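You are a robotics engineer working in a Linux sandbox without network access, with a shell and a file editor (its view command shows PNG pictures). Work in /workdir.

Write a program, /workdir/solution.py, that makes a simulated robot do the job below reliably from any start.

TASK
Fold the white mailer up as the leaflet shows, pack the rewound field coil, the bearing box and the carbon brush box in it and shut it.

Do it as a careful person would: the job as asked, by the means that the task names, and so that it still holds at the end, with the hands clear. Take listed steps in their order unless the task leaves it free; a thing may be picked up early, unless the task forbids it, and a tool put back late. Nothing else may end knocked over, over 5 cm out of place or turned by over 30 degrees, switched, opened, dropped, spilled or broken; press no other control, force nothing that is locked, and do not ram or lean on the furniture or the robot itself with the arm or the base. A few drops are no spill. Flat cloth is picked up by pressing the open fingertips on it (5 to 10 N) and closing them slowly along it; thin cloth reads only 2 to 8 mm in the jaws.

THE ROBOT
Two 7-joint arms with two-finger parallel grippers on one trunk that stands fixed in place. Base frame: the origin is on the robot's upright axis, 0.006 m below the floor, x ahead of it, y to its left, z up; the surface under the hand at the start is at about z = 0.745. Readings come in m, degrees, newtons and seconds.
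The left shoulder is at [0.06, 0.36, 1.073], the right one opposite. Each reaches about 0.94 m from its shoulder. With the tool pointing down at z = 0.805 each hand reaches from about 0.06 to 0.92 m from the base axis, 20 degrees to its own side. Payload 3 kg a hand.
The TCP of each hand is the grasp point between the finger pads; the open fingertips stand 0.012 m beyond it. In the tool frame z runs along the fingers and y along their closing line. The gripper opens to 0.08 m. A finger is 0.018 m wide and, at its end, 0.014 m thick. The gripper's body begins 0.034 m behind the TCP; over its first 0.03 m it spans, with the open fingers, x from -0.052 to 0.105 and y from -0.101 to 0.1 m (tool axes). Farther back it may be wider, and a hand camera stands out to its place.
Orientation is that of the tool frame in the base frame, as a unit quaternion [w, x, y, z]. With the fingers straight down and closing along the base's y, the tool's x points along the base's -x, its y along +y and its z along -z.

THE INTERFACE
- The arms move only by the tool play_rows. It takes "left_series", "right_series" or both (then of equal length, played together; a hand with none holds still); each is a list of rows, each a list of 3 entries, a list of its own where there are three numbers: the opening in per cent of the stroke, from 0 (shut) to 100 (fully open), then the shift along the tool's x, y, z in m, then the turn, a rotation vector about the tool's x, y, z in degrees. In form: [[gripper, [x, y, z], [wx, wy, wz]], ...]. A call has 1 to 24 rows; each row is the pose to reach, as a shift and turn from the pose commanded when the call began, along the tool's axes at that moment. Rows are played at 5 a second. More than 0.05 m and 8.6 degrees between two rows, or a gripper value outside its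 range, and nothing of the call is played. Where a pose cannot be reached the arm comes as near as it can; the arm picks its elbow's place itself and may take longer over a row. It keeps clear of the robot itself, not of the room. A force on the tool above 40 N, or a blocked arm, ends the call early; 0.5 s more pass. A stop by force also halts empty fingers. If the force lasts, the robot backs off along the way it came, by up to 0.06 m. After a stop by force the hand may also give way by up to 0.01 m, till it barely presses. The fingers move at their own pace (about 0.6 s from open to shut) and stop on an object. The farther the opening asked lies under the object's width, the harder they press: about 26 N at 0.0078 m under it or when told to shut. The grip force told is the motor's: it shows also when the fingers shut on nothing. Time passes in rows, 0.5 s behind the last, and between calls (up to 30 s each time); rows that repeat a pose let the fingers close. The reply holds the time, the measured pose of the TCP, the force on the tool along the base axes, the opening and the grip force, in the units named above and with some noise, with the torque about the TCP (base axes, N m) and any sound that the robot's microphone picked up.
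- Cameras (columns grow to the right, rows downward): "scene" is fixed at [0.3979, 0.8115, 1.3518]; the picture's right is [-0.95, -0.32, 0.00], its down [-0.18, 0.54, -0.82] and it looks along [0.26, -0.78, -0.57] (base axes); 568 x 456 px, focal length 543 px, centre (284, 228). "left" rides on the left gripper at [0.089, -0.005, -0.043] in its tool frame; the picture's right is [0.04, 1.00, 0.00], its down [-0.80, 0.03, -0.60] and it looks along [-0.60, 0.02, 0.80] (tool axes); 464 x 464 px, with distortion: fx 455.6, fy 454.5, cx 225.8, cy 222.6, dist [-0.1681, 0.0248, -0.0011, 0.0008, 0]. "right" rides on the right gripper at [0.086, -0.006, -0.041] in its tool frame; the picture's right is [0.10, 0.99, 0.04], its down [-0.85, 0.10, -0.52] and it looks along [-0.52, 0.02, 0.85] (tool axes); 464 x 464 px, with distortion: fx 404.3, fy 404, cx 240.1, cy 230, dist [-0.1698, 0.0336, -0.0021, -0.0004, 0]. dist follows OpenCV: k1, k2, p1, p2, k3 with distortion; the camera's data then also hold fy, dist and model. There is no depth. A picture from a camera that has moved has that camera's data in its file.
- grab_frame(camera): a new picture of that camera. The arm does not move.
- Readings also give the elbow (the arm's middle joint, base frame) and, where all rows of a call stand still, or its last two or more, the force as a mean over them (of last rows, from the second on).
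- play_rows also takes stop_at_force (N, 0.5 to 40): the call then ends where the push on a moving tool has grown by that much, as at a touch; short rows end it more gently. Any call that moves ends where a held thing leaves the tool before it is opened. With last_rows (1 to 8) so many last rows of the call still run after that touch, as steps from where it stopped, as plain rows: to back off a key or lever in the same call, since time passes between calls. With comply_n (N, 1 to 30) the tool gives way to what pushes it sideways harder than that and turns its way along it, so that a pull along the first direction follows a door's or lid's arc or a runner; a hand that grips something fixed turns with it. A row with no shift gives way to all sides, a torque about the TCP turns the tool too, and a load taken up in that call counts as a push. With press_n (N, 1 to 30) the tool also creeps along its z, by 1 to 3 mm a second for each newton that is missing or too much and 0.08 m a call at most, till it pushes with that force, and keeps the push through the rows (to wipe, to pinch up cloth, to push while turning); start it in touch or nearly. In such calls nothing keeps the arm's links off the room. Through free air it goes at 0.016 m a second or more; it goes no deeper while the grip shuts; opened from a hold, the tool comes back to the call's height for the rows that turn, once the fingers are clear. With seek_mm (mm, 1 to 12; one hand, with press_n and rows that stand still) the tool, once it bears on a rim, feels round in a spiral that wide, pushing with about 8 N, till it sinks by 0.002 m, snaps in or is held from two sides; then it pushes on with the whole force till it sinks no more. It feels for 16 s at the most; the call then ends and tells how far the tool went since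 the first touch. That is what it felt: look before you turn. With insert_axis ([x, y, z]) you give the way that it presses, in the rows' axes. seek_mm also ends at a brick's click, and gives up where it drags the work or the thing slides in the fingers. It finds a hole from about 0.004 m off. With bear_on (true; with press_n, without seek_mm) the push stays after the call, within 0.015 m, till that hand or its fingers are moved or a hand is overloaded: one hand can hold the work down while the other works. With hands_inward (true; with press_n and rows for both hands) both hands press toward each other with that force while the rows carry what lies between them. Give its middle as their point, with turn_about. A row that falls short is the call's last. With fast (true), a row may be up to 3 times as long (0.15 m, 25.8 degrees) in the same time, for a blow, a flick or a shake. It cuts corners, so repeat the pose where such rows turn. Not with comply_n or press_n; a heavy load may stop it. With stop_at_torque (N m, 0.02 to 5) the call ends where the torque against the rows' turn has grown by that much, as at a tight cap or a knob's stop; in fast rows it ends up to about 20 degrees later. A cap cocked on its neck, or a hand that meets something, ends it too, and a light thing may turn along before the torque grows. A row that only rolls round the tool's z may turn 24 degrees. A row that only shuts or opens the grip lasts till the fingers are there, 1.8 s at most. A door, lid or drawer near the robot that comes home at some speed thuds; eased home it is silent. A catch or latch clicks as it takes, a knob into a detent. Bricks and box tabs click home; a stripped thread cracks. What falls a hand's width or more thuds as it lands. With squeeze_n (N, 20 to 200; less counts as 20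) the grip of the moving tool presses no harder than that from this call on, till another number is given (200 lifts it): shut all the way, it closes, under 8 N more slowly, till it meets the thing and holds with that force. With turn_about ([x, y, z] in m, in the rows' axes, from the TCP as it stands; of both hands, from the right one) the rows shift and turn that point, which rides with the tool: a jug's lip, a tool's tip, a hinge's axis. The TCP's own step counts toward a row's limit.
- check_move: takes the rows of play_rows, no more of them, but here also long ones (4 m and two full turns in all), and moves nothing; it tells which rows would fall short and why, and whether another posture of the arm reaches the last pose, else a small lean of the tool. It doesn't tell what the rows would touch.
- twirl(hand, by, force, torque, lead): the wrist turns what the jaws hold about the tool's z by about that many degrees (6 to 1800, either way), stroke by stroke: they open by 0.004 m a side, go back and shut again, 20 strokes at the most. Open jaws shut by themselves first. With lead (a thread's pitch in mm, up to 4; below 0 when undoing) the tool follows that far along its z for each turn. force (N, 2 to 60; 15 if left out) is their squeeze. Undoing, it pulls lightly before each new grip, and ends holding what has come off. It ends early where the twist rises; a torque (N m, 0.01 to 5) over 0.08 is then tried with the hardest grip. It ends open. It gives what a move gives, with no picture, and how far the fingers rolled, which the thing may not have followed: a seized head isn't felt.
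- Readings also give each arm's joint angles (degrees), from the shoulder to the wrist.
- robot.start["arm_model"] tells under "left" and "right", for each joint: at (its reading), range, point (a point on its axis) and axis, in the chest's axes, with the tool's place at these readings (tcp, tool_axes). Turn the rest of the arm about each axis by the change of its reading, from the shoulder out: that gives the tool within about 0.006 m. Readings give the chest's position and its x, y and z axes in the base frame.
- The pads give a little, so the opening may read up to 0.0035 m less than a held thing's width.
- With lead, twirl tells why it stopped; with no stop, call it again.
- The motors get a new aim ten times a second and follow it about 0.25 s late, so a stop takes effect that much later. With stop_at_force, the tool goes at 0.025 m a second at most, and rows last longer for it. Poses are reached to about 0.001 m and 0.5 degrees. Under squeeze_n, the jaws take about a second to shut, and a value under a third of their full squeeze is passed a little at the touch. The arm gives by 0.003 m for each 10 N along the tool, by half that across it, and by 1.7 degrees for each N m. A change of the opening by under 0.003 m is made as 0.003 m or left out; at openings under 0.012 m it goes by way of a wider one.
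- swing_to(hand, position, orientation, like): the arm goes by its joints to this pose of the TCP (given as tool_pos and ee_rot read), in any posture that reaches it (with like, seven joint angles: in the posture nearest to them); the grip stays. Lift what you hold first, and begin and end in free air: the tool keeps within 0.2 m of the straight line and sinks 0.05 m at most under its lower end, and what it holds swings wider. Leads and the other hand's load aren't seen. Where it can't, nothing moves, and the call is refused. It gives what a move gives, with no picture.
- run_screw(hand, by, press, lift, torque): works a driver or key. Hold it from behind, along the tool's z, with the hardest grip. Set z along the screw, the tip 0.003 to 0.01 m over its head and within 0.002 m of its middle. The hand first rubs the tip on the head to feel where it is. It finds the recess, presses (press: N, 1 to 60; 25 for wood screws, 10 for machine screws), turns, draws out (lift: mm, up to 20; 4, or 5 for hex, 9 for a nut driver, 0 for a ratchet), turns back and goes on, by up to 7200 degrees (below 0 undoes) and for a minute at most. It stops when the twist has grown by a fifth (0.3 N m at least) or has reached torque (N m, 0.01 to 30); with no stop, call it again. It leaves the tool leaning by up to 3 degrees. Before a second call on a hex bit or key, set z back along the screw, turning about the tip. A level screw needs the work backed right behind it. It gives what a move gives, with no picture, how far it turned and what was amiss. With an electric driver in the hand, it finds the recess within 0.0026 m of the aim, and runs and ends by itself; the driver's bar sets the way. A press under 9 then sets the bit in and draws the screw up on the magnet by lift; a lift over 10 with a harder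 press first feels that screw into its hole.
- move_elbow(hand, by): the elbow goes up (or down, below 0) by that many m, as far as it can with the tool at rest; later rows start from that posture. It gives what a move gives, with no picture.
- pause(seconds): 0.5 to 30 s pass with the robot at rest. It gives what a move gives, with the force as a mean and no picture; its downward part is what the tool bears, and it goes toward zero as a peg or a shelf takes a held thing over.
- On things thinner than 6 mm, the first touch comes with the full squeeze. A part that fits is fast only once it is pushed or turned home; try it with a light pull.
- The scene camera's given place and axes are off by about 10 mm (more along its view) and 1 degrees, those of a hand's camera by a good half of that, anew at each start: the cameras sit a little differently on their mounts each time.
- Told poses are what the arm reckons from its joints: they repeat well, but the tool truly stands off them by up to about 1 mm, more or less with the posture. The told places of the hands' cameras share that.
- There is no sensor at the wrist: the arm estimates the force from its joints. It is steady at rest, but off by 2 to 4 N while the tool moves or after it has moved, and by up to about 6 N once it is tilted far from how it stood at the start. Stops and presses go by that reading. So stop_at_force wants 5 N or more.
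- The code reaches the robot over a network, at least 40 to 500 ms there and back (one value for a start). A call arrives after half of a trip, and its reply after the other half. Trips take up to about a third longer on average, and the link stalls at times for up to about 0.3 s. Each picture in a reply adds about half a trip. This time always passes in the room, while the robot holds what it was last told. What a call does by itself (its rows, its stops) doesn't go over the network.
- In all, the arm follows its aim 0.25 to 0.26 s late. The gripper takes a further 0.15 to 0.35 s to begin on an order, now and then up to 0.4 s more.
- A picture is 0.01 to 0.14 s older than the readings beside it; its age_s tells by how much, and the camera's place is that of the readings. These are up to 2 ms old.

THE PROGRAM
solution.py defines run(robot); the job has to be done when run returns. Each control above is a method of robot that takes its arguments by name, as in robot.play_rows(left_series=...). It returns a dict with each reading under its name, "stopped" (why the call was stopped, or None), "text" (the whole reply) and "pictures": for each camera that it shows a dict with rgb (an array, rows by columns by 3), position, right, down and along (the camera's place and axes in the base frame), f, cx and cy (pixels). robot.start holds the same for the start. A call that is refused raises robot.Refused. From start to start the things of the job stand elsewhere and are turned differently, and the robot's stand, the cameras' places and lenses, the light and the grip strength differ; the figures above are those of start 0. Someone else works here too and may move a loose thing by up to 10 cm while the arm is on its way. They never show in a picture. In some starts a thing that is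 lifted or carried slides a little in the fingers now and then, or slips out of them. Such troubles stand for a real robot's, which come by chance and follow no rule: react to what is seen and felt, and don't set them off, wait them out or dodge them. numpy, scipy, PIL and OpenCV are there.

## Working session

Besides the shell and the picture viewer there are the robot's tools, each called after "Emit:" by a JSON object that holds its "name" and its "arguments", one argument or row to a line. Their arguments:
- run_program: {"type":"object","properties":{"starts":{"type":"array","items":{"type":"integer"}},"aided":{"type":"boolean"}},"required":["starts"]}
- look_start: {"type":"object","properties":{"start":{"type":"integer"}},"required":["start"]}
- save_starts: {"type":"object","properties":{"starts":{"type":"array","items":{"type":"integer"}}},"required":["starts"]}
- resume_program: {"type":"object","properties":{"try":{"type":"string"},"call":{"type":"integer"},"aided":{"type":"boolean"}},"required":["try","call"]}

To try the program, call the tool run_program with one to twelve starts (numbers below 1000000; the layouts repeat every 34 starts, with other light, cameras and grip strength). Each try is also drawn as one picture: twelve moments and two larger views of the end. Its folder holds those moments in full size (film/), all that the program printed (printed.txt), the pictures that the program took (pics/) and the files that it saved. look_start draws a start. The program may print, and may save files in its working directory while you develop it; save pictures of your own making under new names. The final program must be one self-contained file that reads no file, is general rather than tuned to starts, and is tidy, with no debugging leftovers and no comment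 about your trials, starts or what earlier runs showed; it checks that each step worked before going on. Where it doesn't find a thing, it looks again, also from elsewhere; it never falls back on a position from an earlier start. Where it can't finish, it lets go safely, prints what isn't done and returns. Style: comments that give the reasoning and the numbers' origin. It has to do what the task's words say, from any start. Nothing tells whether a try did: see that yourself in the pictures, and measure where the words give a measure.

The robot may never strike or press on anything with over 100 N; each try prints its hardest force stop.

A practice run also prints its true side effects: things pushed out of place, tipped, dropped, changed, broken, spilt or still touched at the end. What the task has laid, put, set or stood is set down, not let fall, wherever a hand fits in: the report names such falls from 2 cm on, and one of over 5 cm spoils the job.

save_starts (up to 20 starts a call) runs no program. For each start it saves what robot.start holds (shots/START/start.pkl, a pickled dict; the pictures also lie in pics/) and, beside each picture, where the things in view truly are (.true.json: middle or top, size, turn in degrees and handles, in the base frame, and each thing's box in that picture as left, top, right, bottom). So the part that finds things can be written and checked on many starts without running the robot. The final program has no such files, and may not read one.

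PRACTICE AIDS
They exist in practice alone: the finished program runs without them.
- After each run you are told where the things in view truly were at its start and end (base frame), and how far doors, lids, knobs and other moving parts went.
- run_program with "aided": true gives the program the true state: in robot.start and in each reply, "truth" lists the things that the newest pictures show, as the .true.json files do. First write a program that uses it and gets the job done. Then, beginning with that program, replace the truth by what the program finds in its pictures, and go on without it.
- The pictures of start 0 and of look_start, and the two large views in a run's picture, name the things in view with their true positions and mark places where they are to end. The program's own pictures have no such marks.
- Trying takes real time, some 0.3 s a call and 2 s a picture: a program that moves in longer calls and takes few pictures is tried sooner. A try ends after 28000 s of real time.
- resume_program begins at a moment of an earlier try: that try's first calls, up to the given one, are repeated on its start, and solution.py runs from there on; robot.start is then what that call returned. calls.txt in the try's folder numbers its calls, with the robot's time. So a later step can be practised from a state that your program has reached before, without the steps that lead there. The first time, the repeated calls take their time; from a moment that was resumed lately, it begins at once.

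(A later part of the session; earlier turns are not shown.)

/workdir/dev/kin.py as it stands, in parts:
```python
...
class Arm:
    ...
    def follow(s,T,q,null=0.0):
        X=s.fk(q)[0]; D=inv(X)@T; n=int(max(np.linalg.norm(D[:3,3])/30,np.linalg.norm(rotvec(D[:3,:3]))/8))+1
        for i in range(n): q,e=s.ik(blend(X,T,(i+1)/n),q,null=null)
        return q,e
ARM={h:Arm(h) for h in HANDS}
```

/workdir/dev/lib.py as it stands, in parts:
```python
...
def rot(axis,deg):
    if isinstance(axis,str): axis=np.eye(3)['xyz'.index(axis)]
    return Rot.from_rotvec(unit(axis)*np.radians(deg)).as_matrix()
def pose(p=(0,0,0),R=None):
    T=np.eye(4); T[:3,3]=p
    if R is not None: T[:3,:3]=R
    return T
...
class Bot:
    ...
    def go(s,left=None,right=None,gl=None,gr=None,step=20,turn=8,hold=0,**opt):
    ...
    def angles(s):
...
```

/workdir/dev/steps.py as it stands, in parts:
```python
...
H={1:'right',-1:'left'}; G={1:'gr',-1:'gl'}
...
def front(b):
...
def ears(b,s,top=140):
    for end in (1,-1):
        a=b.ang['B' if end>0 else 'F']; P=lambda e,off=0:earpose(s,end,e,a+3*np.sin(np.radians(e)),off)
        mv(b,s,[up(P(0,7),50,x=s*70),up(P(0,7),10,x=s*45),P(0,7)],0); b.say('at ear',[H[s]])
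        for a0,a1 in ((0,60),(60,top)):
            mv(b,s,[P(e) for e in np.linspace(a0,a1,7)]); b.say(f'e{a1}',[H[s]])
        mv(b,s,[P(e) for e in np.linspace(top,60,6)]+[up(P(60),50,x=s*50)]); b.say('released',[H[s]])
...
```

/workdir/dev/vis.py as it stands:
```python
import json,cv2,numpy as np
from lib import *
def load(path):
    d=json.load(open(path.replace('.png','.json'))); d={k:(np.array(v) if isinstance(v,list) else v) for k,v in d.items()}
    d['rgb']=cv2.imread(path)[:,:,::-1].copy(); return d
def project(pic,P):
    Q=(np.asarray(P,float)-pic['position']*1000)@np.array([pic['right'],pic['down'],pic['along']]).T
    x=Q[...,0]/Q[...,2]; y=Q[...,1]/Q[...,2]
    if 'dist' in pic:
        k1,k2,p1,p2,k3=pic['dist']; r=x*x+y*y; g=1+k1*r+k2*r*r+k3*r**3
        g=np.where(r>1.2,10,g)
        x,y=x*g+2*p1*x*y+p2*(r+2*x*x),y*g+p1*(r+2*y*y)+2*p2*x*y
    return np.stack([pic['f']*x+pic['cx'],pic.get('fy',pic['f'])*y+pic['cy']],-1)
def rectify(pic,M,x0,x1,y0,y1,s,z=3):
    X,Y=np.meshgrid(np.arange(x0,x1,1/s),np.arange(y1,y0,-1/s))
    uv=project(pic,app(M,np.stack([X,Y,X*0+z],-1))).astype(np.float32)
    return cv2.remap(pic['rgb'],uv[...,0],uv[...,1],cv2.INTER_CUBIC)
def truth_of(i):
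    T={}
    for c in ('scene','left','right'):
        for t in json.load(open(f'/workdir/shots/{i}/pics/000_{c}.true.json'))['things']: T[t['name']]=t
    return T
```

Emit:
{"name": "resume_program", "arguments": {
  "try": "036_start3",
  "call": 18,
  "aided": true
}}

```text
start 3: the program ran to its end; ended at 40 s after 9 calls; force stops 0; side effects: mb box left side is still touched; picture: runs/037_start3/film.png
truly, at the start (base frame, m): white mailer middle [0.573, 0.029, 0.738], turned -86.0 degrees; rewound field coil middle [0.665, 0.396, 0.746], turned -65.0 degrees; white mailer inside top [0.577, 0.029, 0.739], turned -86.0 degrees; bearing box middle [0.654, -0.335, 0.745], turned 16.0 degrees; carbon brush box middle [0.542, -0.275, 0.745], turned -79.0 degrees; white mailer left inner wall middle [0.56, 0.228, 0.738], turned to 0.0 degrees (shut 90.0, open 0.0); white mailer left wall top middle [0.562, 0.193, 0.738], turned to 0.0 degrees (shut 90.0, open 0.0); white mailer left outer wall middle [0.565, 0.159, 0.738], turned to 0.0 degrees (shut 90.0, open 0.0); white mailer left front ear middle [0.474, 0.145, 0.738], turned to -0.0 degrees (shut 90.0, open 0.0); white mailer left back ear middle [0.657, 0.157, 0.738], turned to 0.0 degrees (shut 90.0, open 0.0); white mailer right inner wall middle [0.587, -0.17, 0.738], turned to 0.0 degrees (shut 90.0, open 0.0); white mailer right wall top middle [0.585, -0.136, 0.738], turned to 0.0 degrees (shut 90.0, open 0.0); white mailer right outer wall middle [0.582, -0.101, 0.738], turned to 0.0 degrees (shut 90.0, open 0.0); white mailer right front ear middle [0.49, -0.099, 0.738], turned to -0.0 degrees (shut 90.0, open 0.0); white mailer right back ear middle [0.673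, -0.087, 0.738], turned to 0.0 degrees (shut 90.0, open 0.0); white mailer left lid wing middle [0.751, 0.152, 0.738], turned to 0.0 degrees (shut 90.0, open 0.0)
truly, at the end (base frame, m): white mailer middle [0.564, 0.002, 0.738], turned -77.0 degrees; rewound field coil middle [0.665, 0.396, 0.746], turned -65.0 degrees; white mailer inside top [0.567, 0.003, 0.739], turned -77.0 degrees; white mailer left wall top middle [0.525, 0.163, 0.738], turned to 1.7 degrees (shut 90.0, open 0.0); white mailer left outer wall middle [0.533, 0.129, 0.738], turned to -0.1 degrees (shut 90.0, open 0.0); white mailer left inner wall middle [0.517, 0.196, 0.739], turned to -0.0 degrees (shut 90.0, open 0.0); white mailer front wall middle [0.473, -0.019, 0.738], turned to 1.0 degrees (shut 90.0, open 0.0); white mailer left front ear middle [0.446, 0.1, 0.739], turned to 1.3 degrees (shut 90.0, open 0.0); white mailer right front ear middle [0.503, -0.138, 0.738], turned to -0.1 degrees (shut 90.0, open 0.0); white mailer right outer wall middle [0.594, -0.124, 0.738], turned to 0.1 degrees (shut 90.0, open 0.0); white mailer left back ear middle [0.624, 0.143, 0.739], turned to 1.3 degrees (shut 90.0, open 0.0); white mailer back wall middle [0.654, 0.024, 0.738], turned to -0.0 degrees (shut 90.0, open 0.0); white mailer right back ear middle [0.681, -0.095, 0.738], turned to -0.0 degrees (shut 90.0, open 0.0); white mailer left lid wing middle [0.718, 0.153, 0.738], turned to 1.2 degrees (shut 90.0, open 0.0); white mailer lid middle [0.743, 0.045, 0.738], turned to 0.1 degrees (shut 90.0, open 0.0); white mailer right lid wing middle [0.77, -0.062, 0.738], turned to -0.0 degrees (shut 90.0, open 0.0)
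truly, parts that move: white mailer left inner wall turns from 90 (shut) to 0 (open) degrees: 0 at the start, 0 to 0 on the way, -0 at the end; white mailer left wall top turns from 90 (shut) to 0 (open) degrees: 0 at the start, 0 to 1.7 on the way, 1.7 at the end; white mailer left outer wall turns from 90 (shut) to 0 (open) degrees: 0 at the start, -0.1 to 1.9 on the way, -0.1 at the end; white mailer left front ear turns from 90 (shut) to 0 (open) degrees: -0 at the start, -0 to 1.4 on the way, 1.3 at the end; white mailer left back ear turns from 90 (shut) to 0 (open) degrees: 0 at the start, 0 to 1.6 on the way, 1.3 at the end; white mailer right inner wall turns from 90 (shut) to 0 (open) degrees: 0 at the start, 0 to 0 on the way, 0 at the end; white mailer right wall top turns from 90 (shut) to 0 (open) degrees: 0 at the start, 0 to 0 on the way, 0 at the end; white mailer right outer wall turns from 90 (shut) to 0 (open) degrees: 0 at the start, 0 to 0.1 on the way, 0.1 at the end
```

```bash
cd /workdir; ./last | cut -c1-200; ./show
```

```text
/workdir/runs/037_start3/
21 edge L[-150,-10,6 e7.8 F-3,-7,22 g79.6/0] R[51,-83,3 e1.3 F2,-5,2 g79.9/0] box 0,1,0/0,0,0 
22 a5 L[-150,-10,6 e7.8 F-3,-7,22 g79.6/0] R[51,-83,7 e2.0 F1,-5,-1 g79.9/0] box 0,1,2/0,-1,0 F=2
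23 a12 L[-150,-9,6 e7.5 F-3,-6,22 g79.6/0] R[51,-82,15 e1.8 F1,-5,-1 g79.9/0] box 0,2,7/0,-3,1 lbe=2 lo=2
24 a20 L[-150,-9,6 e7.5 F-2,-6,22 g79.6/0] R[50,-77,24 e1.0 F0,-2,0 g79.9/0] box 0,3,0/0,0,1 lo=-0 lt=2
26 y-110 L[-150,-9,6 e7.5 F-1,-6,22 g79.6/0] R[50,-70,24 e0.5 F0,-1,2 g79.9/0] box 0,3,0/0,0,1 
27 y-90 L[-150,-9,6 e7.5 F-2,-6,22 g79.6/0] R[50,-49,24 e0.7 F1,1,3 g79.9/0] box 0,3,0/0,0,1 
/workdir/runs/037_start3/ 1
```

```bash
cd /workdir
cd dev; python3 -c "
from vis import *
names=set()
for i in range(24):
    T=truth_of(i); names|={n for n in T if not n.startswith('white')}
    m=T.get('white mailer')
    f=lambda n:(' %4d %4d h%2d'%(T[n]['centre'][0]*1000,T[n]['centre'][1]*1000,T[n]['size'][2]*1000) if n in T else ' '*14)
    print('%2d'%i,f('white mailer')[:10],'%4d'%(m['yaw'] if m else 0),'|',f('rewound field coil'),f('bearing box'),f('carbon brush box'))
print(names)
ims=[]
for i in range(24):
    p=load(f'/workdir/shots/{i}/pics/000_scene.png')
    im=rectify(p,pose([0,0,740],rot('z',-90)),-750,750,200,1100,.21,0); cv2.putText(im,str(i),(3,15),0,.5,(0,255,255)); ims.append(im)
cv2.imwrite('/workdir/tmp/a.png',np.vstack([np.hstack(ims[i:i+4]) for i in range(0,24,4)])[:,:,::-1])
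"
```

```text
 0   568  105 -121 |   580 -238 h19   807  404 h16   709 -158 h17
 1   734  108   97 |   611  308 h19   642 -301 h18   559 -231 h17
 2   499   12  -59 |   597  431 h19   655 -156 h18   469 -304 h18
 3   573   29  -86 |   665  396 h19   654 -335 h16   542 -275 h17
 4   463   27  -60 |   479  279 h18   574 -281 h17   467 -427 h19
 5   415  -77  -65 |   454  406 h17   374 -344 h18   474 -284 h17
 6   477  139  -81 |   660  495 h18   551 -143 h18   547 -302 h18
 7   584   42 -122 |   544  424 h17   677 -129 h18   524 -247 h19
 8   574   43 -103 |   670 -110 h17   513  492 h18   474  -86 h18
 9   511  266  149 |   594   32 h18   528  502 h16   627 -132 h19
10   647   41   54 |   789 -207 h18   786  260 h17   690 -367 h18
11   613 -105 -169 |   479 -269 h18   788  255 h17   547 -383 h17
12   532    4 -114 |   575 -302 h17   649 -182 h16   589  324 h18
13   528   72 -109 |   743 -128 h18   663  416 h18   598 -215 h18
14   563   42  -65 |   783  -68 h19   547  369 h16   647 -248 h17
15   457 -124 -112 |   429 -381 h18   613  410 h16   596 -305 h17
16   526  -56 -102 |   652 -312 h18   522 -354 h18   698  240 h17
17   546  -37 -116 |   524 -319 h17   701 -191 h17   682  349 h18
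18   523   87  -52 |   671  373 h17   441 -117 h17   637 -172 h19
19   563  -16  -61 |   487 -231 h19   752 -269 h16   632  206 h19
20   485   92 -100 |   630 -118 h17   573  459 h18   590 -205 h18
21   529  145 -123 |   653 -119 h18   718  428 h18   460 -213 h17
22   492  170  -69 |   451 -122 h17   737 -124 h16   484  518 h17
23   564  174  113 |   597 -230 h18                  380 -117 h18
{'rewound field coil', 'bearing box', 'scrap tray', 'carbon brush box'}
```

View /workdir/tmp/a.png

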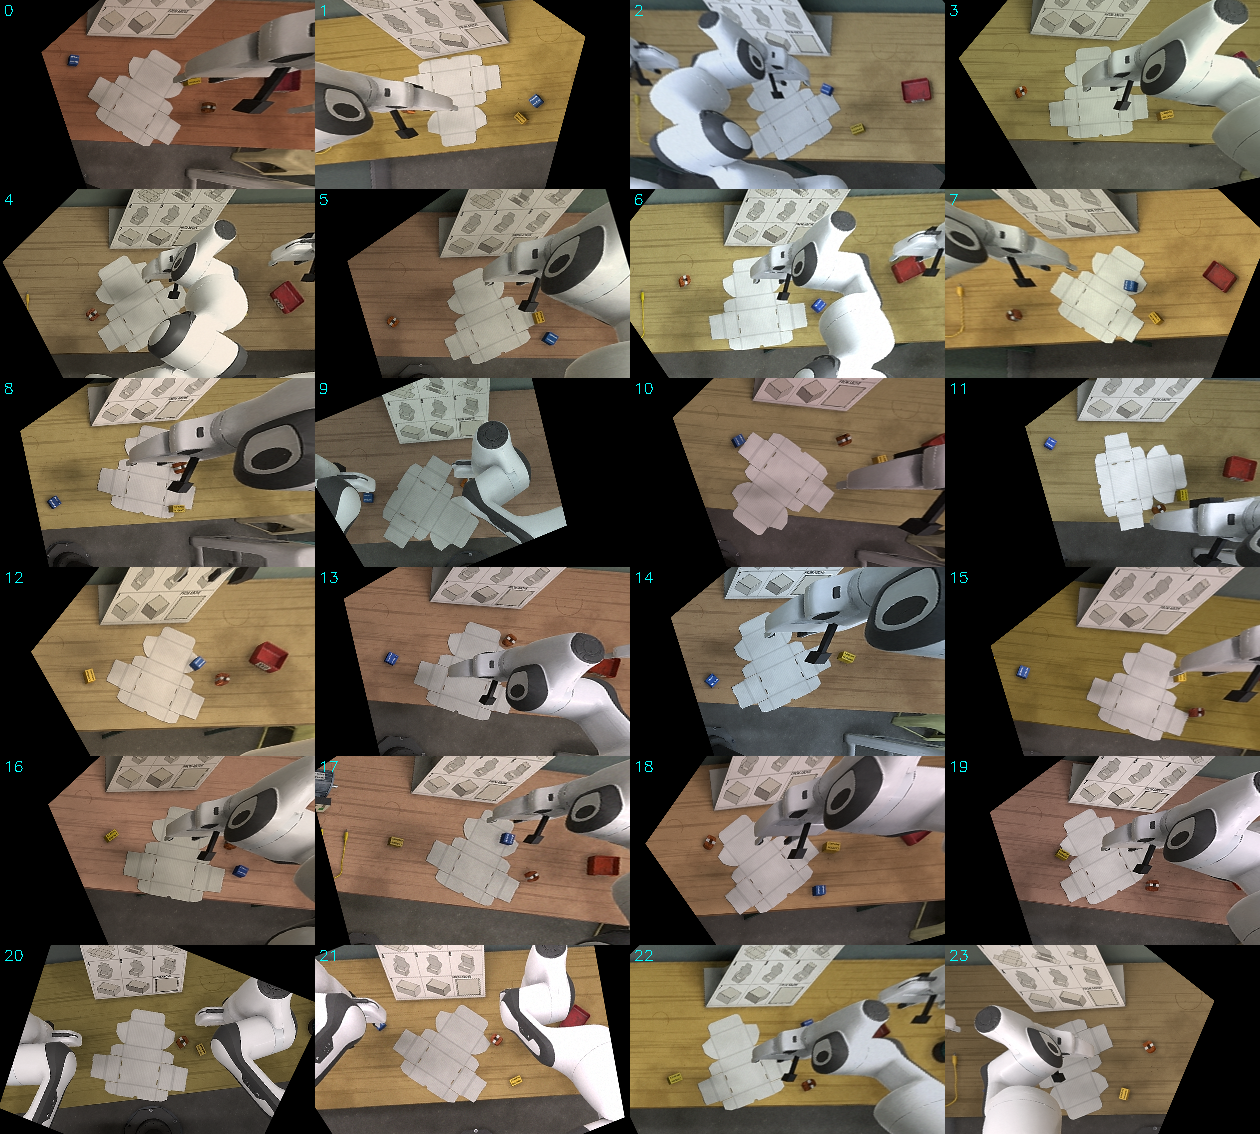

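```bash
mkdir -p /workdir/src; cd /workdir/src; cat > 1_base.py <<'E'
"""Fold the white roll-end mailer, pack the three motor spares in it and shut it.

Units are mm, degrees and newtons.  Two frames are used, both with z = 0 on the bench top:
the bench frame (x to the robot's right, y ahead) and the mailer frame (origin in the middle of
the mailer's floor, x along it, y toward the lid).  A `side` is +1 for right and -1 for left and
names a hand as well as the half of the mailer on which that hand works.
"""
import re

import cv2
import numpy as np
from scipy import ndimage
from scipy.optimize import linear_sum_assignment, minimize
from scipy.spatial.transform import Rotation

LEFT, RIGHT = SIDES = (-1, 1)
NAME = {LEFT: "left", RIGHT: "right"}
TIP = 12.0        # the fingertips stand this far beyond the TCP
OPEN = 80.0       # the jaws' stroke
STIFFNESS = 2.6   # N for each mm that a fingertip is commanded into something rigid


class Setback(Exception):
    """A step did not come out as planned."""


# ---------------------------------------------------------------- geometry

def turn(axis, degrees):
    axis = np.eye(3)["xyz".index(axis)] if isinstance(axis, str) else np.asarray(axis, float)
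    return cv2.Rodrigues(axis * np.radians(degrees))[0]


def turn_vector(R):
    return np.degrees(Rotation.from_matrix(R).as_rotvec())


def pose(p=(0, 0, 0), R=np.eye(3)):
    T = np.eye(4)
    T[:3, :3], T[:3, 3] = R, p
    return T


def flat_pose(x, y, yaw):
    return pose((x, y, 0), turn("z", yaw))


def inverse(T):
    return pose(-T[:3, :3].T @ T[:3, 3], T[:3, :3].T)


def apply(T, points):
    return np.asarray(points, float) @ T[:3, :3].T + T[:3, 3]


def about(point, axis, degrees):
    """The turn about a line through a point."""
    R = turn(axis, degrees)
    return pose(point - R @ point, R)


def shifted(T, x=0, y=0, z=0):
    return pose((x, y, z)) @ T


def mirrored(T, side):
    """A pose written for the right hand, carried over to the hand of `side`."""
    return np.diag([side, 1, 1, 1.0]) @ T @ np.diag([1, side, 1, 1.0])


def cos_sin(degrees):
    return np.array([np.cos(np.radians(degrees)), np.sin(np.radians(degrees))])


def wrapped(degrees, period=360):
    return (degrees + period / 2) % period - period / 2


def tool(camera, inward=0, ahead=0):
    """Orientation of the right hand.

    With the fingers down, its camera points outward (camera = 0), to the robot (90) or inward
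    (180).  Then the fingers are swung inward, and then ahead, by so many degrees.
    """
    return turn("x", ahead) @ turn("y", inward) @ turn("z", -camera) @ np.diag([1.0, -1, -1])


def at(place, R, point=(0, 0, TIP)):
    """The pose with orientation R that brings a point of the tool to a place."""
    return pose(np.asarray(place, float) - R @ point, R)


def tip_corners(width):
    """Outer corners of the fingertips: a finger is 18 wide and 14 thick."""
    return np.array([[x, y, TIP] for x in (-9, 9) for y in (-14 - width / 2, 14 + width / 2)])


def resting(place, R, normal=(0, 0, 1), corners=tip_corners(0)):
    """The pose in which the corners' middle is over `place` and the lowest of them on its plane."""
    middle = corners.mean(0)
    return at(place - np.asarray(normal) * ((corners - middle) @ R.T @ normal).min(), R, middle)


def poking(place, R, normal, corners=tip_corners(0)):
    """The pose in which whichever corner leads toward a surface touches it at `place`."""
    height = corners @ R.T @ normal
    weight = np.exp((height.min() - height) / 1.5)   # hands over smoothly from corner to corner
    corner = weight @ corners / weight.sum()
    return at(place + np.asarray(normal) * (R @ corner @ normal - height.min()), R, corner)


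def blend(A, B, t):
    """A pose between two (base frame).  Lean and twist are blended apart, so that the camera never
    turns through "away from the robot", where the last joint's range ends."""
    upright = np.diag([-1.0, 1, -1])

    def lean_and_twist(R):
        axis = np.array([R[1, 2], -R[0, 2], 0])
        sine = np.linalg.norm(axis)
        lean = axis / max(sine, 1e-12) * np.arctan2(sine, -R[2, 2])
        Q = cv2.Rodrigues(-lean)[0] @ R @ upright
        return np.array([lean[0], lean[1], np.degrees(np.arctan2(Q[1, 0], Q[0, 0]))])

    x, y, twist = (1 - t) * lean_and_twist(A[:3, :3]) + t * lean_and_twist(B[:3, :3])
    R = cv2.Rodrigues(np.array([x, y, 0]))[0] @ turn("z", twist) @ upright
    return pose((1 - t) * A[:3, 3] + t * B[:3, 3], R)


# ---------------------------------------------------------------- the mailer's die cut

CARD = 3.0   # thickness; the creases bend about the card's middle


def die_cut():
    """panel: (parent, a point of its crease, the crease's axis, outline), as measured on the flat
    blank.  Every crease is at 0 degrees when flat and at 90 in the finished box."""
    def other_half(points):
        return [(-x, y) for x, y in points[::-1]]

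    ear = [(94.7, 64.5), (148, 64.5), (151, 67.7), (151, 106.5), (126.5, 120), (94.7, 122)]
    wing = [(87, 126.5), (96, 128), (104, 132), (113, 139), (122, 148.5), (131, 161), (141, 176.6),
            (141, 217.7), (87, 237)]
    tuck = [(83, 244), (83, 279), (81.3, 287.3), (76.6, 294.2), (69.7, 298.9), (61.4, 300.5)]
    panels = {}
    for name, parent, y, half in (("floor", None, 0, [(98, -61.5), (98, 61.5)]),
                                  ("front", "floor", -61.5, [(95, -124), (95, -61.5)]),
                                  ("back", "floor", 61.5, [(95, 61.5), (95, 124)]),
                                  ("lid", "back", 124, [(87, 124), (87, 244)]),
                                  ("tuck", "lid", 244, tuck)):
        panels[name] = (parent, (0, y, CARD / 2), (np.sign(y), 0, 0), np.array(half + other_half(half)))
    for side in SIDES:
        for name, parent, x, outline in (
                ("front ear", "front", 94.7, [(x, -y) for x, y in ear[::-1]]),
                ("back ear", "back", 94.7, ear),
                ("wing", "lid", 87, wing),
                ("outer", "floor", 98, [(98, -63), (161.5, -63), (161.5, 63), (98, 63)]),
                ("top", ("outer", side), 161.5, [(161.5, -59), (168.3, -59), (168.3, 59), (161.5, 59)]),
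                ("inner", ("top", side), 168.3, [(168.3, -59), (228.5, -55.8), (228.5, 55.8), (168.3, 59)])):
            outline = outline if side == RIGHT else other_half(outline)
            panels[name, side] = (parent, (side * x, 0, CARD / 2), (0, -side, 0), np.array(outline))
    return panels


PANELS = die_cut()
FRONT_CREASE = np.array(PANELS["front"][1])
LID_CREASE = np.array([0, 61.5, 64.0])   # with the back wall upright
BLANK_MIDDLE = np.array([0, 58.0, 0])    # of the smallest circle (radius 258) round the flat blank


def panel_frames(angles):
    """For each panel, the motion from the flat blank to its place with these crease angles."""
    frames = {"floor": np.eye(4)}
    for name, (parent, point, axis, _) in PANELS.items():
        if parent:
            frames[name] = frames[parent] @ about(np.array(point), axis, angles.get(name, 0))
    return frames


E
cat > 2_arms.py <<'E'
# ---------------------------------------------------------------- moving the arms

class Arms:
    """Plays paths, given in `frame`, and keeps track of what the hands were last told."""

    def __init__(self, robot):
        self.robot = robot
        self.reading = robot.start
        self.frame = np.eye(4)
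        self.told = {side: self.measured(side) for side in SIDES}
        self.width = {side: min(self.opening(side), OPEN) for side in SIDES}
        self.clicked = False

    def measured(self, side):
        w, x, y, z = self.reading[NAME[side] + "_ee_rot"]
        return pose(1000 * np.array(self.reading[NAME[side] + "_tool_pos"]),
                    Rotation.from_quat([x, y, z, w]).as_matrix())

    def opening(self, side):
        return 1000 * self.reading[NAME[side] + "_gripper_width"]

    def force(self, side):
        key = NAME[side] + "_mean force"
        return self.frame[:3, :3].T @ self.reading.get(key, self.reading[NAME[side] + "_wrist_force"])

    def here(self, side):
        return inverse(self.frame) @ self.told[side]

    def tip(self, side):
        """Where the middle between the fingertips really is."""
        return apply(inverse(self.frame) @ self.measured(side), (0, 0, TIP))

    def call(self, control, **arguments):
        try:
            reply = getattr(self.robot, control)(**arguments)
        except self.robot.Refused as refusal:
            raise Setback(f"refused: {refusal}") from None
        if "left_tool_pos" in reply:
            self.reading = reply
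        self.clicked |= "click" in str(reply.get("heard", ""))
        return reply

    def move(self, side, path=None, width=None, **how):
        return self.move_both({side: path}, {side: width}, **how)

    def nudge(self, side, x=0, y=0, z=0, width=None, **how):
        return self.move(side, shifted(self.here(side), x, y, z), width, **how)

    def jaws(self, side, width, **how):
        self.move(side, None, width, hold=2, **how)

    def move_both(self, paths, widths=None, step=20, hold=0, **options):
        """Go through the poses in `paths` (side: a pose or a list) with the openings in `widths`,
        `step` mm a row at most, and stay for `hold` rows.  True if an asked-for touch ended it."""
        stations = {}
        for side, path in paths.items():
            path = self.here(side) if path is None else path
            path = path if isinstance(path, list) else [path]
            width = (widths or {}).get(side)
            if not isinstance(width, list):
                self.width[side] = self.width[side] if width is None else width
                width = [self.width[side]] * len(path)
            stations[side] = [(self.told[side], self.width[side])]
            stations[side] += [(self.frame @ T, w) for T, w in zip(path, width)]
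        rows = {side: [] for side in stations}
        for i in range(max(map(len, stations.values())) - 1):
            legs = {side: (s[min(i, len(s) - 1)], s[min(i + 1, len(s) - 1)]) for side, s in stations.items()}
            count = max(self.rows_needed(a[0], b[0], step) for a, b in legs.values())
            for side, ((A, wa), (B, wb)) in legs.items():
                rows[side] += [(blend(A, B, t), wa + (wb - wa) * t) for t in np.arange(1, count + 1) / count]
        return self.play({side: r + r[-1:] * hold for side, r in rows.items()}, options)

    @staticmethod
    def rows_needed(A, B, step):
        turns = [blend(A, B, t)[:3, :3] for t in np.linspace(0, 1, 5)]
        degrees = 4 * max(np.linalg.norm(turn_vector(a.T @ b)) for a, b in zip(turns, turns[1:]))
        # 8 degrees a row keeps under the limit of 8.6.
        return max(1, int(np.ceil(max(np.linalg.norm(B[:3, 3] - A[:3, 3]) / step, degrees / 8) - 1e-6)))

    def play(self, rows, options):
        while any(rows.values()):
            series = {}
            for side, r in rows.items():
                steps = [(inverse(self.told[side]) @ T, w) for T, w in r[:24]]
                series[NAME[side] + "_series"] = [
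                    [float(np.clip(100 * w / OPEN, 0, 100)), (D[:3, 3] / 1000).tolist(),
                     turn_vector(D[:3, :3]).tolist()] for D, w in steps]
            reply = self.call("play_rows", **series, **options)
            stop = reply["stopped"] or next((key for key in reply if "out of reach" in key), "")
            row = re.search(r"row (\d+)", stop)
            played = int(row.group(1)) if row else 24
            for side, r in rows.items():
                self.told[side], self.width[side] = r[:played][-1]
            rows = {side: r[played:] for side, r in rows.items()}
            if not stop:
                continue
            # After any stop the robot takes both hands' measured poses as the commanded ones.
            meant, self.told = self.told, {side: self.measured(side) for side in SIDES}
            if "held thing left" in stop:
                # Card that gives way between the jaws sets this off too.  Go on, with both hands
                # back at their aims; whoever holds something checks the opening afterwards.
                remaining = max(map(len, rows.values()))
                for side in SIDES:
                    aim = [(meant[side], self.width[side])]
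                    rows[side] = aim + (rows.get(side) or aim * remaining)
            elif "stop_at_force" in options and "as was asked" in stop:
                return True
            else:
                raise Setback(stop)
        return False

    def feel_down(self, side, depth, step=1.5):
        """Lower the hand till it touches; the height of its fingertips then, or None."""
        touched = self.nudge(side, z=-depth, step=step, stop_at_force=5)
        return self.tip(side)[2] if touched else None


E
cat > 5_fold.py <<'E'
# ---------------------------------------------------------------- folding (all in the mailer frame)
#
# A crease keeps about 0.6 of the angle to which it was bent, less 9 degrees, so each one is bent
# well past where it is to stay.  The mailer weighs next to nothing: one hand holds it while the
# other folds.  Poses are written for the right hand and mirrored for the left.

def press_down(arms, side, x, y, R, newtons):
    """Hold the card on the bench with the open fingertips."""
    on_card = mirrored(resting((x, y, CARD), R, corners=tip_corners(OPEN)), side)
    arms.move(side, [shifted(on_card, z=70), shifted(on_card, z=6)], OPEN, step=30)
    arms.move(side, shifted(on_card, z=-newtons / STIFFNESS), step=2.5)


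def check_grip(arms, side, least, most, what):
    if not least < arms.opening(side) < most:
        raise Setback(f"the {NAME[side]} hand does not hold {what}")


def pinch_front_wall(arms, side, angle, inward):
    """Take the front wall, near its end, as a handle.  Returns the hand's pose."""
    c, s = cos_sin(angle)
    grip = mirrored(at((55, -61.5 - 50 * c, 1.5 + 50 * s), tool(0, inward, 90 - angle), (0, 0, 0)), side)
    arms.move(side, [shifted(grip, z=70), grip], 70, step=30)
    arms.jaws(side, 0)
    check_grip(arms, side, 1.5, 5, "the front wall")
    return grip


def fold_front(arms):
    """Push a fingertip against the front wall's cut edge, so that friction carries the edge up
    round the crease, and bend the wall over to 139 degrees, where its ears meet the side walls."""
    def on_arc(angle, radius):
        # Late in the arc the hand turns a little to pass the other hand's camera.
        late = np.clip((angle - 60) / 60, 0, 1)
        c, s = cos_sin(angle)
        place = FRONT_CREASE + (60, -radius * c - 1.5 * s, radius * s - 0.5 * c)
        return mirrored(at(place, tool(90 - 12 * late, 5 * late, 2 - 2 * late), (-9, 0, TIP)), LEFT)

    holder = tool(90, 0, -45)
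    arms.move_both({LEFT: shifted(on_arc(0, 70), z=110), RIGHT: at((45, 25, 100), holder)},
                   {LEFT: 0, RIGHT: OPEN}, step=40)
    arms.move(LEFT, shifted(on_arc(0, 70), z=5), step=30, hold=1)
    bench = arms.feel_down(LEFT, 8, step=1)   # None where the wall hangs over the bench's edge
    level = pose((0, 0, bench or 0))
    press_down(arms, RIGHT, 45, 25, holder, 24)
    arms.move(LEFT, level @ on_arc(0, 68), hold=2)
    unloaded = arms.force(LEFT)[1]
    # The edge lies at radius 62.5.  Bending takes 2.5 N across it, so bear on it with 6 N.
    for radius in np.arange(62, 54, -1.0):
        arms.move(LEFT, level @ on_arc(0, radius), step=3, hold=2)
        if unloaded - arms.force(LEFT)[1] > 6:
            break
    else:
        raise Setback("the front wall's edge was not felt")
    arc = [level @ on_arc(a, np.interp(a, (55, 95), (radius, 50))) for a in np.linspace(0, 139, 24)]
    arms.move(LEFT, arc[:10], step=4)
    arms.move(LEFT, arc[10:], step=8)
    arms.move(LEFT, [on_arc(a, 52) for a in np.linspace(130, 60, 8)]
              + [on_arc(45, 75), shifted(on_arc(45, 75), z=60)], step=10)
    arms.nudge(RIGHT, z=70)


def fold_back(arms):
    """Lift the blank by its front wall, take the right lid wing from the side and swing lid and
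    back wall over together: the back wall's crease has the longest lever, so only it gives."""
    def wing_grip(angle, tilt=0, width=0, inset=0, slant=0):
        flat = at((125, 199.5 - inset, 1.5), tool(180, 55, slant - 90), (0, width / 2, 0))
        return about(FRONT_CREASE, "x", tilt) @ panel_frames({"back": angle})["back"] @ flat

    under = wing_grip(20, width=OPEN, slant=28)   # slanted to keep the hand's body off the bench
    arms.move(RIGHT, shifted(under, x=90, z=80), OPEN, step=30)
    handle = pinch_front_wall(arms, LEFT, 90, 0)
    arms.move(LEFT, pose((0, 0, 65), turn("y", -17)) @ handle, step=10)
    arms.move(RIGHT, [shifted(under, x=60), under])
    check_grip(arms, LEFT, 1.5, 5, "the front wall")
    arms.move_both({LEFT: handle, RIGHT: wing_grip(4, 23, OPEN)}, step=10)
    # The jaws lag two rows behind the arm, so they are told each opening that much earlier.
    arms.move(RIGHT, [wing_grip(4, 23, w) for w in (70, 55, 40, 25, 10, 3, 3)], [60, 45, 30, 15, 5, 0, 0], hold=2)
    check_grip(arms, RIGHT, 1.5, 5, "the lid wing")
    arms.move(RIGHT, [wing_grip(a, np.interp(a, (4, 50), (23, 0))) for a in np.linspace(4, 90, 14)])
    # The upright lid holds the blank down while the left hand moves out of its way.
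    arms.move(RIGHT, wing_grip(90, inset=4), step=2)
    arms.move(LEFT, None, 50)
    arms.move(LEFT, [shifted(handle, z=40), shifted(handle, x=-150, z=40)], OPEN)
    press_down(arms, LEFT, 200, 0, tool(0, 20), 18)
    arms.move(RIGHT, [wing_grip(a, inset=2) for a in np.linspace(90, 137, 9)], hold=2)
    arms.move(RIGHT, [wing_grip(a, inset=2) for a in np.linspace(135, 64, 11)])
    arms.jaws(RIGHT, 60)
    arms.move_both({RIGHT: arms.here(RIGHT) @ pose((0, 0, -60)), LEFT: shifted(arms.here(LEFT), z=60)})


def fold_ear(arms, side, wall, wall_angle):
    """Push an ear round to 140 degrees with the shut fingers; it springs back to about 70."""
    end = 1 if wall == "back" else -1
    corners = np.vstack([tip_corners(0), tip_corners(0) - (0, 0, 10)]) - (0, 0, TIP)

    def on_ear(angle, gap=0):
        # These leans keep the hand's body clear of the bench, the lid and its wing.
        if wall == "back":
            R = tool(np.interp(angle, (0, 112), (152, 230)), 50, np.interp(angle, (0, 40, 112), (-5, 0, 21)))
        else:
            R = tool(np.interp(angle, (0, 112), (160, 130)), np.interp(angle, (60, 140), (40, 25)), -5)
        name = (wall + " ear", RIGHT)
        ear = panel_frames({wall: wall_angle + 3 * cos_sin(angle)[1], name: angle})[name]
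        out = -ear[:3, 2]
        return mirrored(at(apply(ear, (133, end * 96.5, 0)) + out * (gap - (corners @ R.T @ out).min()), R), side)

    start = on_ear(0, 8)
    arms.move(side, [shifted(start, x=side * 70, z=50), shifted(start, x=side * 45, z=10), start], 0, step=25)
    arms.move(side, [on_ear(a) for a in np.linspace(0, 140, 14)], hold=1)
    arms.move(side, [on_ear(a) for a in np.linspace(140, 60, 7)] + [shifted(on_ear(60), x=side * 50, z=50)])


def astride(side, x, z, inward, width):
    """Jaws across the side wall, camera to the robot: the inner fingertip is at (x, z)."""
    return mirrored(at((x, 0, z), tool(90, inward, 8), (0, width / 2 + 7, TIP)), side)


# Places (x, z, lean) of the fingertip that pushes a side wall from 45 degrees to upright.
STANDING_UP = [(170, 76, 35), (140, 90, 28), (115, 95, 18), (97, 95, 14)]


def raise_side(arms, side, handle):
    """The other hand lifts the mailer by `handle` so that this one gets under the side wall."""
    under = mirrored(at((205, 0, 31), tool(180, 65)), side)
    arms.move(side, [shifted(under, x=side * 60, z=70), shifted(under, x=side * 55, z=5)], 0, step=30)
    arms.move(-side, pose((0, 0, 45), turn("y", -10 * side)) @ handle, step=10)
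    arms.move(side, under)
    arms.move(-side, handle, step=10)
    check_grip(arms, -side, 1.5, 5, "the front wall")
    half_up = mirrored(at((192, 0, 55), tool(150, 50)), side)
    arms.move(side, [half_up] + [astride(side, *place, 0) for place in STANDING_UP], step=10)


def hold_ears(side, width, y=0, z=0):
    """Nearly level fingers lying on the top edges of both ears of a side."""
    return mirrored(at((96, y, z + np.interp(width, (6, 20, 38, 56, 80), (54, 59, 65, 69, 72))), tool(180, 70)), side)


def draw_walls_upright(arms, side):
    """The fingers on the ears close and draw them together, which turns front and back wall
    upright.  The ears sink as they go, so the hand follows them down with a steady 11 N."""
    z = -1.0
    # The back wall starts farther from upright, so the hand first moves toward the front.
    for y, widths in ((0, [80, 80, 80]), (0, [72, 64, 56]), (0, [50, 44, 38]), (0, [32, 26, 20]), (0, [15, 10])):
        arms.move(side, [hold_ears(side, w, y, z) for w in widths], widths, step=4, hold=2)
        z += np.clip((arms.force(side)[2] - 11) / STIFFNESS, -2, 2)
    arms.move(side, hold_ears(side, 10, 0, z))


def roll_side(arms, side):
    """From the upright side wall on: the inner finger rolls its upper half over the ears and down,
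    the jaws squeeze it against the outer wall and the hand presses its tabs into their slots."""
    def squeezing(width, z=0):
        # The outer pad bears on the wall's top edge.  Leaning 12 degrees, the inner finger lifts
        # the tabs a little as it closes; level, they would lock on the floor short of the slots.
        x = np.interp(width, (14, 46), (99.5, 104))
        return mirrored(at((x, -3, 65 + z), tool(90, -12, 8), (0, -max(width, 14) / 2, TIP - 36)), side)

    arms.clicked = False
    arms.move(side, [astride(side, 95, 97, 10, w) for w in (5, 15, 30, 46)], [15, 30, 46, 46])
    over = [astride(side, *place, 46) for place in ((80, 101, 5), (62, 92, 0), (52, 73, 0), (52, 50, 0))]
    arms.move(side, over + [squeezing(46, 1)], step=8)
    for widths in ([38, 32, 27], [23, 19, 16], [12]):
        arms.move(side, [squeezing(w) for w in widths], widths, hold=2)
    for z in (-5, -8, -11):
        if not arms.clicked:
            arms.move(side, squeezing(14, z), step=2)
    if arms.clicked:
        # The tabs catch early; with the jaws loose, the palm (46 behind the tips) levels the top.
        arms.move(side, squeezing(14, -2), step=3)
        arms.jaws(side, 30)
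        arms.move(side, mirrored(at((95, 0, 27), tool(90)), side), step=3)
        arms.move(side, mirrored(at((95, 0, 15), tool(90)), side), step=2, hold=1)
    arms.nudge(side, z=12, width=46)
    arms.nudge(side, z=70)
    return arms.clicked


def crease_first_side(arms, side, front_angle):
    """Bend the side wall up once, so that it stays off the bench when both hands have let go."""
    handle = pinch_front_wall(arms, -side, front_angle + 8, 0)
    raise_side(arms, side, handle)
    arms.move(side, [astride(side, *place, 0) for place in STANDING_UP[::-1] + [(200, 62, 35), (250, 80, 35)]], step=12)
    arms.jaws(-side, 60)
    arms.nudge(-side, z=60)


def lock_first_side(arms, side):
    """The wall only rolls over ears that are down, so the other hand keeps front and back wall
    upright by the other two ears.  That also holds the mailer on the bench."""
    on_ears = hold_ears(-side, OPEN, 8)
    arms.move_both({-side: [shifted(on_ears, x=-side * 90, z=70), shifted(on_ears, x=-side * 40, z=25),
                            shifted(on_ears, z=12)],
                    side: [astride(side, 240, 130, 35, 0), astride(side, 230, 70, 35, 0)]},
                   {-side: OPEN, side: 0}, step=30)
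    arms.move(-side, shifted(on_ears, z=-1), step=3)
    arms.move(side, [astride(side, *place, 0) for place in [(195, 62, 35)] + STANDING_UP], step=8)
    draw_walls_upright(arms, -side)
    locked = roll_side(arms, side)
    arms.nudge(-side, z=35)
    arms.nudge(-side, x=-side * 90, z=20)
    return locked


def lock_second_side(arms, side):
    """Front and back wall now stand by themselves, and their ears lie on this side wall.  The open
    jaws go in between the ears and spread, which bends both to 170 degrees: they stay at 90."""
    def between_ears(x, z=42):
        return mirrored(at((x, 0, z), tool(180, 60)), side)

    handle = pinch_front_wall(arms, -side, 88, 25)
    arms.move(side, [between_ears(190, 120), between_ears(155)], 50, step=30)
    arms.move(side, between_ears(62), step=10)
    arms.move(side, [between_ears(62)] * 3, [60, 68, 73], hold=3)
    arms.move(side, None, 50, hold=1)
    arms.move(side, between_ears(155), step=12)
    raise_side(arms, side, handle)
    locked = roll_side(arms, side)
    arms.jaws(-side, 50)
    arms.nudge(-side, z=70)
    return locked


def front_fingertip(R, width):
    """Inner and outer edge of that fingertip which is nearer to the robot."""
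    return np.array([[0, -np.sign(R[1, 1]) * y, TIP] for y in (width / 2, width / 2 + 14)])


def fold_wing(arms, side):
    """With the lid upright, one finger goes round the wing's crease and the other stays behind the
    lid; then the jaws squeeze the wing flat on the lid, which also makes a firm hold of the lid."""
    R = tool(180, 80)

    def on_wing(angle, gap=0):
        wing = panel_frames({"back": 90, ("wing", RIGHT): angle})["wing", RIGHT]
        out = -wing[:3, 2]
        place = apply(wing, (121, 197, 0)) + out * (gap + 1.5 * abs(out[0]))
        return mirrored(poking(place, R, out, front_fingertip(R, 50)), side)

    start = on_wing(0, 12)
    arms.move(side, [shifted(start, x=side * 90, z=60), shifted(start, x=side * 50), start], 50, step=30)
    arms.move(side, [on_wing(a) for a in np.linspace(0, 155, 17)])
    shutting = [mirrored(at((56, y, 137), R), side) for y in (68, 64, 62, 61, 60)]
    arms.move(side, shutting, [35, 25, 15, 5, 0], hold=2)
    check_grip(arms, side, 4.5, 12, "the lid and its wing")


def let_wing_go(arms, side):
    arms.nudge(side, y=-12, width=50, hold=2)
    arms.nudge(side, x=side * 40, y=-2, step=8)
    arms.nudge(side, x=side * 80, z=20)


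def on_tuck(angle, gap=0):
    """The left hand's front finger on the tuck flap of the upright lid.  At 108 degrees the jaws,
    38 apart, clasp the corner: that finger lies on the flap and the other one behind the lid."""
    R = tool(0, 10, np.interp(angle, (0, 108), (-20, -30)))
    tuck = panel_frames({"back": 90, "tuck": angle})["tuck"]
    out = -tuck[:3, 2]
    place = apply(tuck, (0, 244 + np.interp(angle, (50, 108), (44, 37)), 0)) + out * gap
    return mirrored(resting(place, R, out, front_fingertip(R, 38)), LEFT)


def shut_lid(arms):
    """Fold both wings and the tuck flap, and swing the lid down with the flap held in."""
    def on_lid(angle, ahead, width):
        place = apply(panel_frames({"back": 90, "lid": angle})["lid"], (0, 217, -1.5))
        return mirrored(at(place, tool(0, 10, ahead), (0, -width / 2, TIP)), LEFT)

    # The left hand steadies the lid by its flap and presses the box on the bench through it.
    flap = mirrored(at((30, 61.5, 212), tool(0, 10)), LEFT)
    arms.move(LEFT, [shifted(flap, z=50), flap], 70, step=30)
    arms.jaws(LEFT, 0)
    check_grip(arms, LEFT, 1.5, 5, "the tuck flap")
    arms.nudge(LEFT, z=-3)
    fold_wing(arms, RIGHT)
    arms.jaws(LEFT, 50)
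    arms.move(LEFT, [shifted(flap, z=50), shifted(flap, x=-150, z=50)], step=30)
    fold_wing(arms, LEFT)
    let_wing_go(arms, LEFT)
    start = on_tuck(0, 15)
    arms.move(LEFT, [mirrored(at((150, 50, 275), tool(90, 25)), LEFT), shifted(start, z=50), start], 38, step=30)
    arms.move(LEFT, [on_tuck(a) for a in np.linspace(0, 108, 16)], step=8)
    let_wing_go(arms, RIGHT)
    # The flap's tip passes inside the front wall if it is bent by 104 degrees or more.
    arms.move(LEFT, [about(LID_CREASE, "x", a) @ on_tuck(108) for a in np.linspace(0, 72, 19)])
    # Now the flap is 16 mm in.  The front finger makes way and the other one presses the lid home.
    arms.move(LEFT, [on_lid(72, 30, 46), on_lid(73, 20, 60), on_lid(74, 15, 60)], 60)
    arms.move(LEFT, [on_lid(a, 10, 60) for a in (78, 82, 86, 89, 92)], step=3, hold=2)
    arms.nudge(LEFT, z=60)


E
cd /workdir/dev; cat > /workdir/tmp/t4.py <<'E'
import sys; sys.path.insert(0,'/workdir/dev')
from steps import *
from kin import ARM
B=pose([0,0,745],rot('z',-90))
for s,h in H.items():
    for p,R in (((290,365,500),(90,0,-15)),((290,400,480),(90,0,-18)),((170,400,310),(20,5,0)),((170,520,310),(20,5,0)),((400,750,20),(90,0,0)),((450,800,20),(90,0,0)),((400,810,200),(90,0,-20)),((340,370,10),(90,0,0)),((340,370,180),(90,0,-15)),((60,290,12),(90,0,0)),((60,850,12),(90,0,0))):
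        q,e=ARM[h].follow(B@pose([s*p[0],p[1],p[2]],tool(s,*R)),ARM[h].q0); print(h,p,R,np.round(q),round(e,1))
    print(ARM[h].lim.T)
E
python3 /workdir/tmp/t4.py
```

```text
right (290, 365, 500) (90, 0, -15) [ 15. -33.  -3. 123.   2. 105.  13.] 0.0
right (290, 400, 480) (90, 0, -18) [ 14. -26.  -3. 120.   2. 104.  11.] 0.0
right (170, 400, 310) (20, 5, 0) [ 29. -28.  -2. 150.   4.  56. -45.] 0.0
right (170, 520, 310) (20, 5, 0) [ 22.  -8.  -0. 131.   6.  56. -52.] 0.0
right (400, 750, 20) (90, 0, 0) [-1. 50. -3. 91.  3. 40. -5.] 0.0
right (450, 800, 20) (90, 0, 0) [-5. 59. -3. 72.  4. 49. -9.] 0.0
right (400, 810, 200) (90, 0, -20) [ -2.  73.  -2.  18.   1. 109.  -3.] 24.5
right (340, 370, 10) (90, 0, 0) [  4.  17.   1. 168.   3.  -5.   1.] 0.0
right (340, 370, 180) (90, 0, -15) [  9. -19.  -6. 161.  -1.  53.   5.] 0.0
right (60, 290, 12) (90, 0, 0) [ 44.  20.   4. 156. -19.   4.  67.] 0.0
right (60, 850, 12) (90, 0, 0) [21. 86.  0. 22. -0. 72. 21.] 45.2
[[-164.  -99. -164.    6. -164.  -33. -209.]
 [ 164.   99.  164.  174.  164.  179.  119.]]
left (290, 365, 500) (90, 0, -15) [  9. -33.   2. 123.   4. 105.  10.] 0.0
left (290, 400, 480) (90, 0, -18) [  8. -26.   1. 120.   3. 104.   9.] 0.0
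left (170, 400, 310) (20, 5, 0) [ 23. -28.   4. 150.   8.  56. -47.] 0.0
left (170, 520, 310) (20, 5, 0) [ 16.  -8.   5. 131.   7.  56. -53.] 0.0
left (400, 750, 20) (90, 0, 0) [-2. 50. -1. 91.  1. 40. -4.] 0.0
left (450, 800, 20) (90, 0, 0) [-6. 59. -2. 72.  2. 49. -8.] 0.0
left (400, 810, 200) (90, 0, -20) [ -2.  72.  -1.  20.   0. 108.  -3.] 25.1
left (340, 370, 10) (90, 0, 0) [  4.  17.  -0. 168.  -0.  -5.   4.] 0.0
left (340, 370, 180) (90, 0, -15) [  5. -19.  -1. 161.   0.  53.   3.] 0.0
left (60, 290, 12) (90, 0, 0) [ 42.  20.   5. 156. -24.   4.  70.] 0.0
left (60, 850, 12) (90, 0, 0) [21. 79.  0. 37. -0. 63. 21.] 40.1
[[-164.  -99. -164.    6. -164.  -33. -209.]
 [ 164.   99.  164.  174.  164.  179.  119.]]
```

```bash
cd /workdir; cat > build <<'E'
#!/bin/bash
cat /workdir/src/[0-9]_*.py > /workdir/dev/core.py
E
chmod +x build; ./build; cat > solution.py <<'E'
import sys; sys.path.insert(0,'/workdir/dev')
from core import *
import pickle
def run(robot):
    a=Arms(robot); a.frame=pose((0,0,745),turn('z',-90)); D=[]; T={}
    def pic(s,tag):
        r=a.call('grab_frame',camera=NAME[s]); T.update({t['name']:t for t in r['truth']}); D.append((tag,s,r['pictures'][NAME[s]],a.measured(s)))
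    a.move_both({s:mirrored(pose((290,365,500),tool(90,0,-15)),s) for s in SIDES},step=40,hold=1)
    for s in SIDES: pic(s,'survey')
    for n in ('rewound field coil','bearing box','carbon brush box'):
        p=apply(inverse(a.frame),np.array(T[n]['centre'])*1000); s=1 if p[0]>0 else -1
        a.move(s,at((p[0],p[1]-30,140),tool(90,0,-8)),step=40,hold=1); pic(s,n)
        a.move(s,mirrored(pose((290,465,300),tool(90)),s),step=40)
    pickle.dump((D,T),open('data.pkl','wb'))
E
```

```text
(no output)
```

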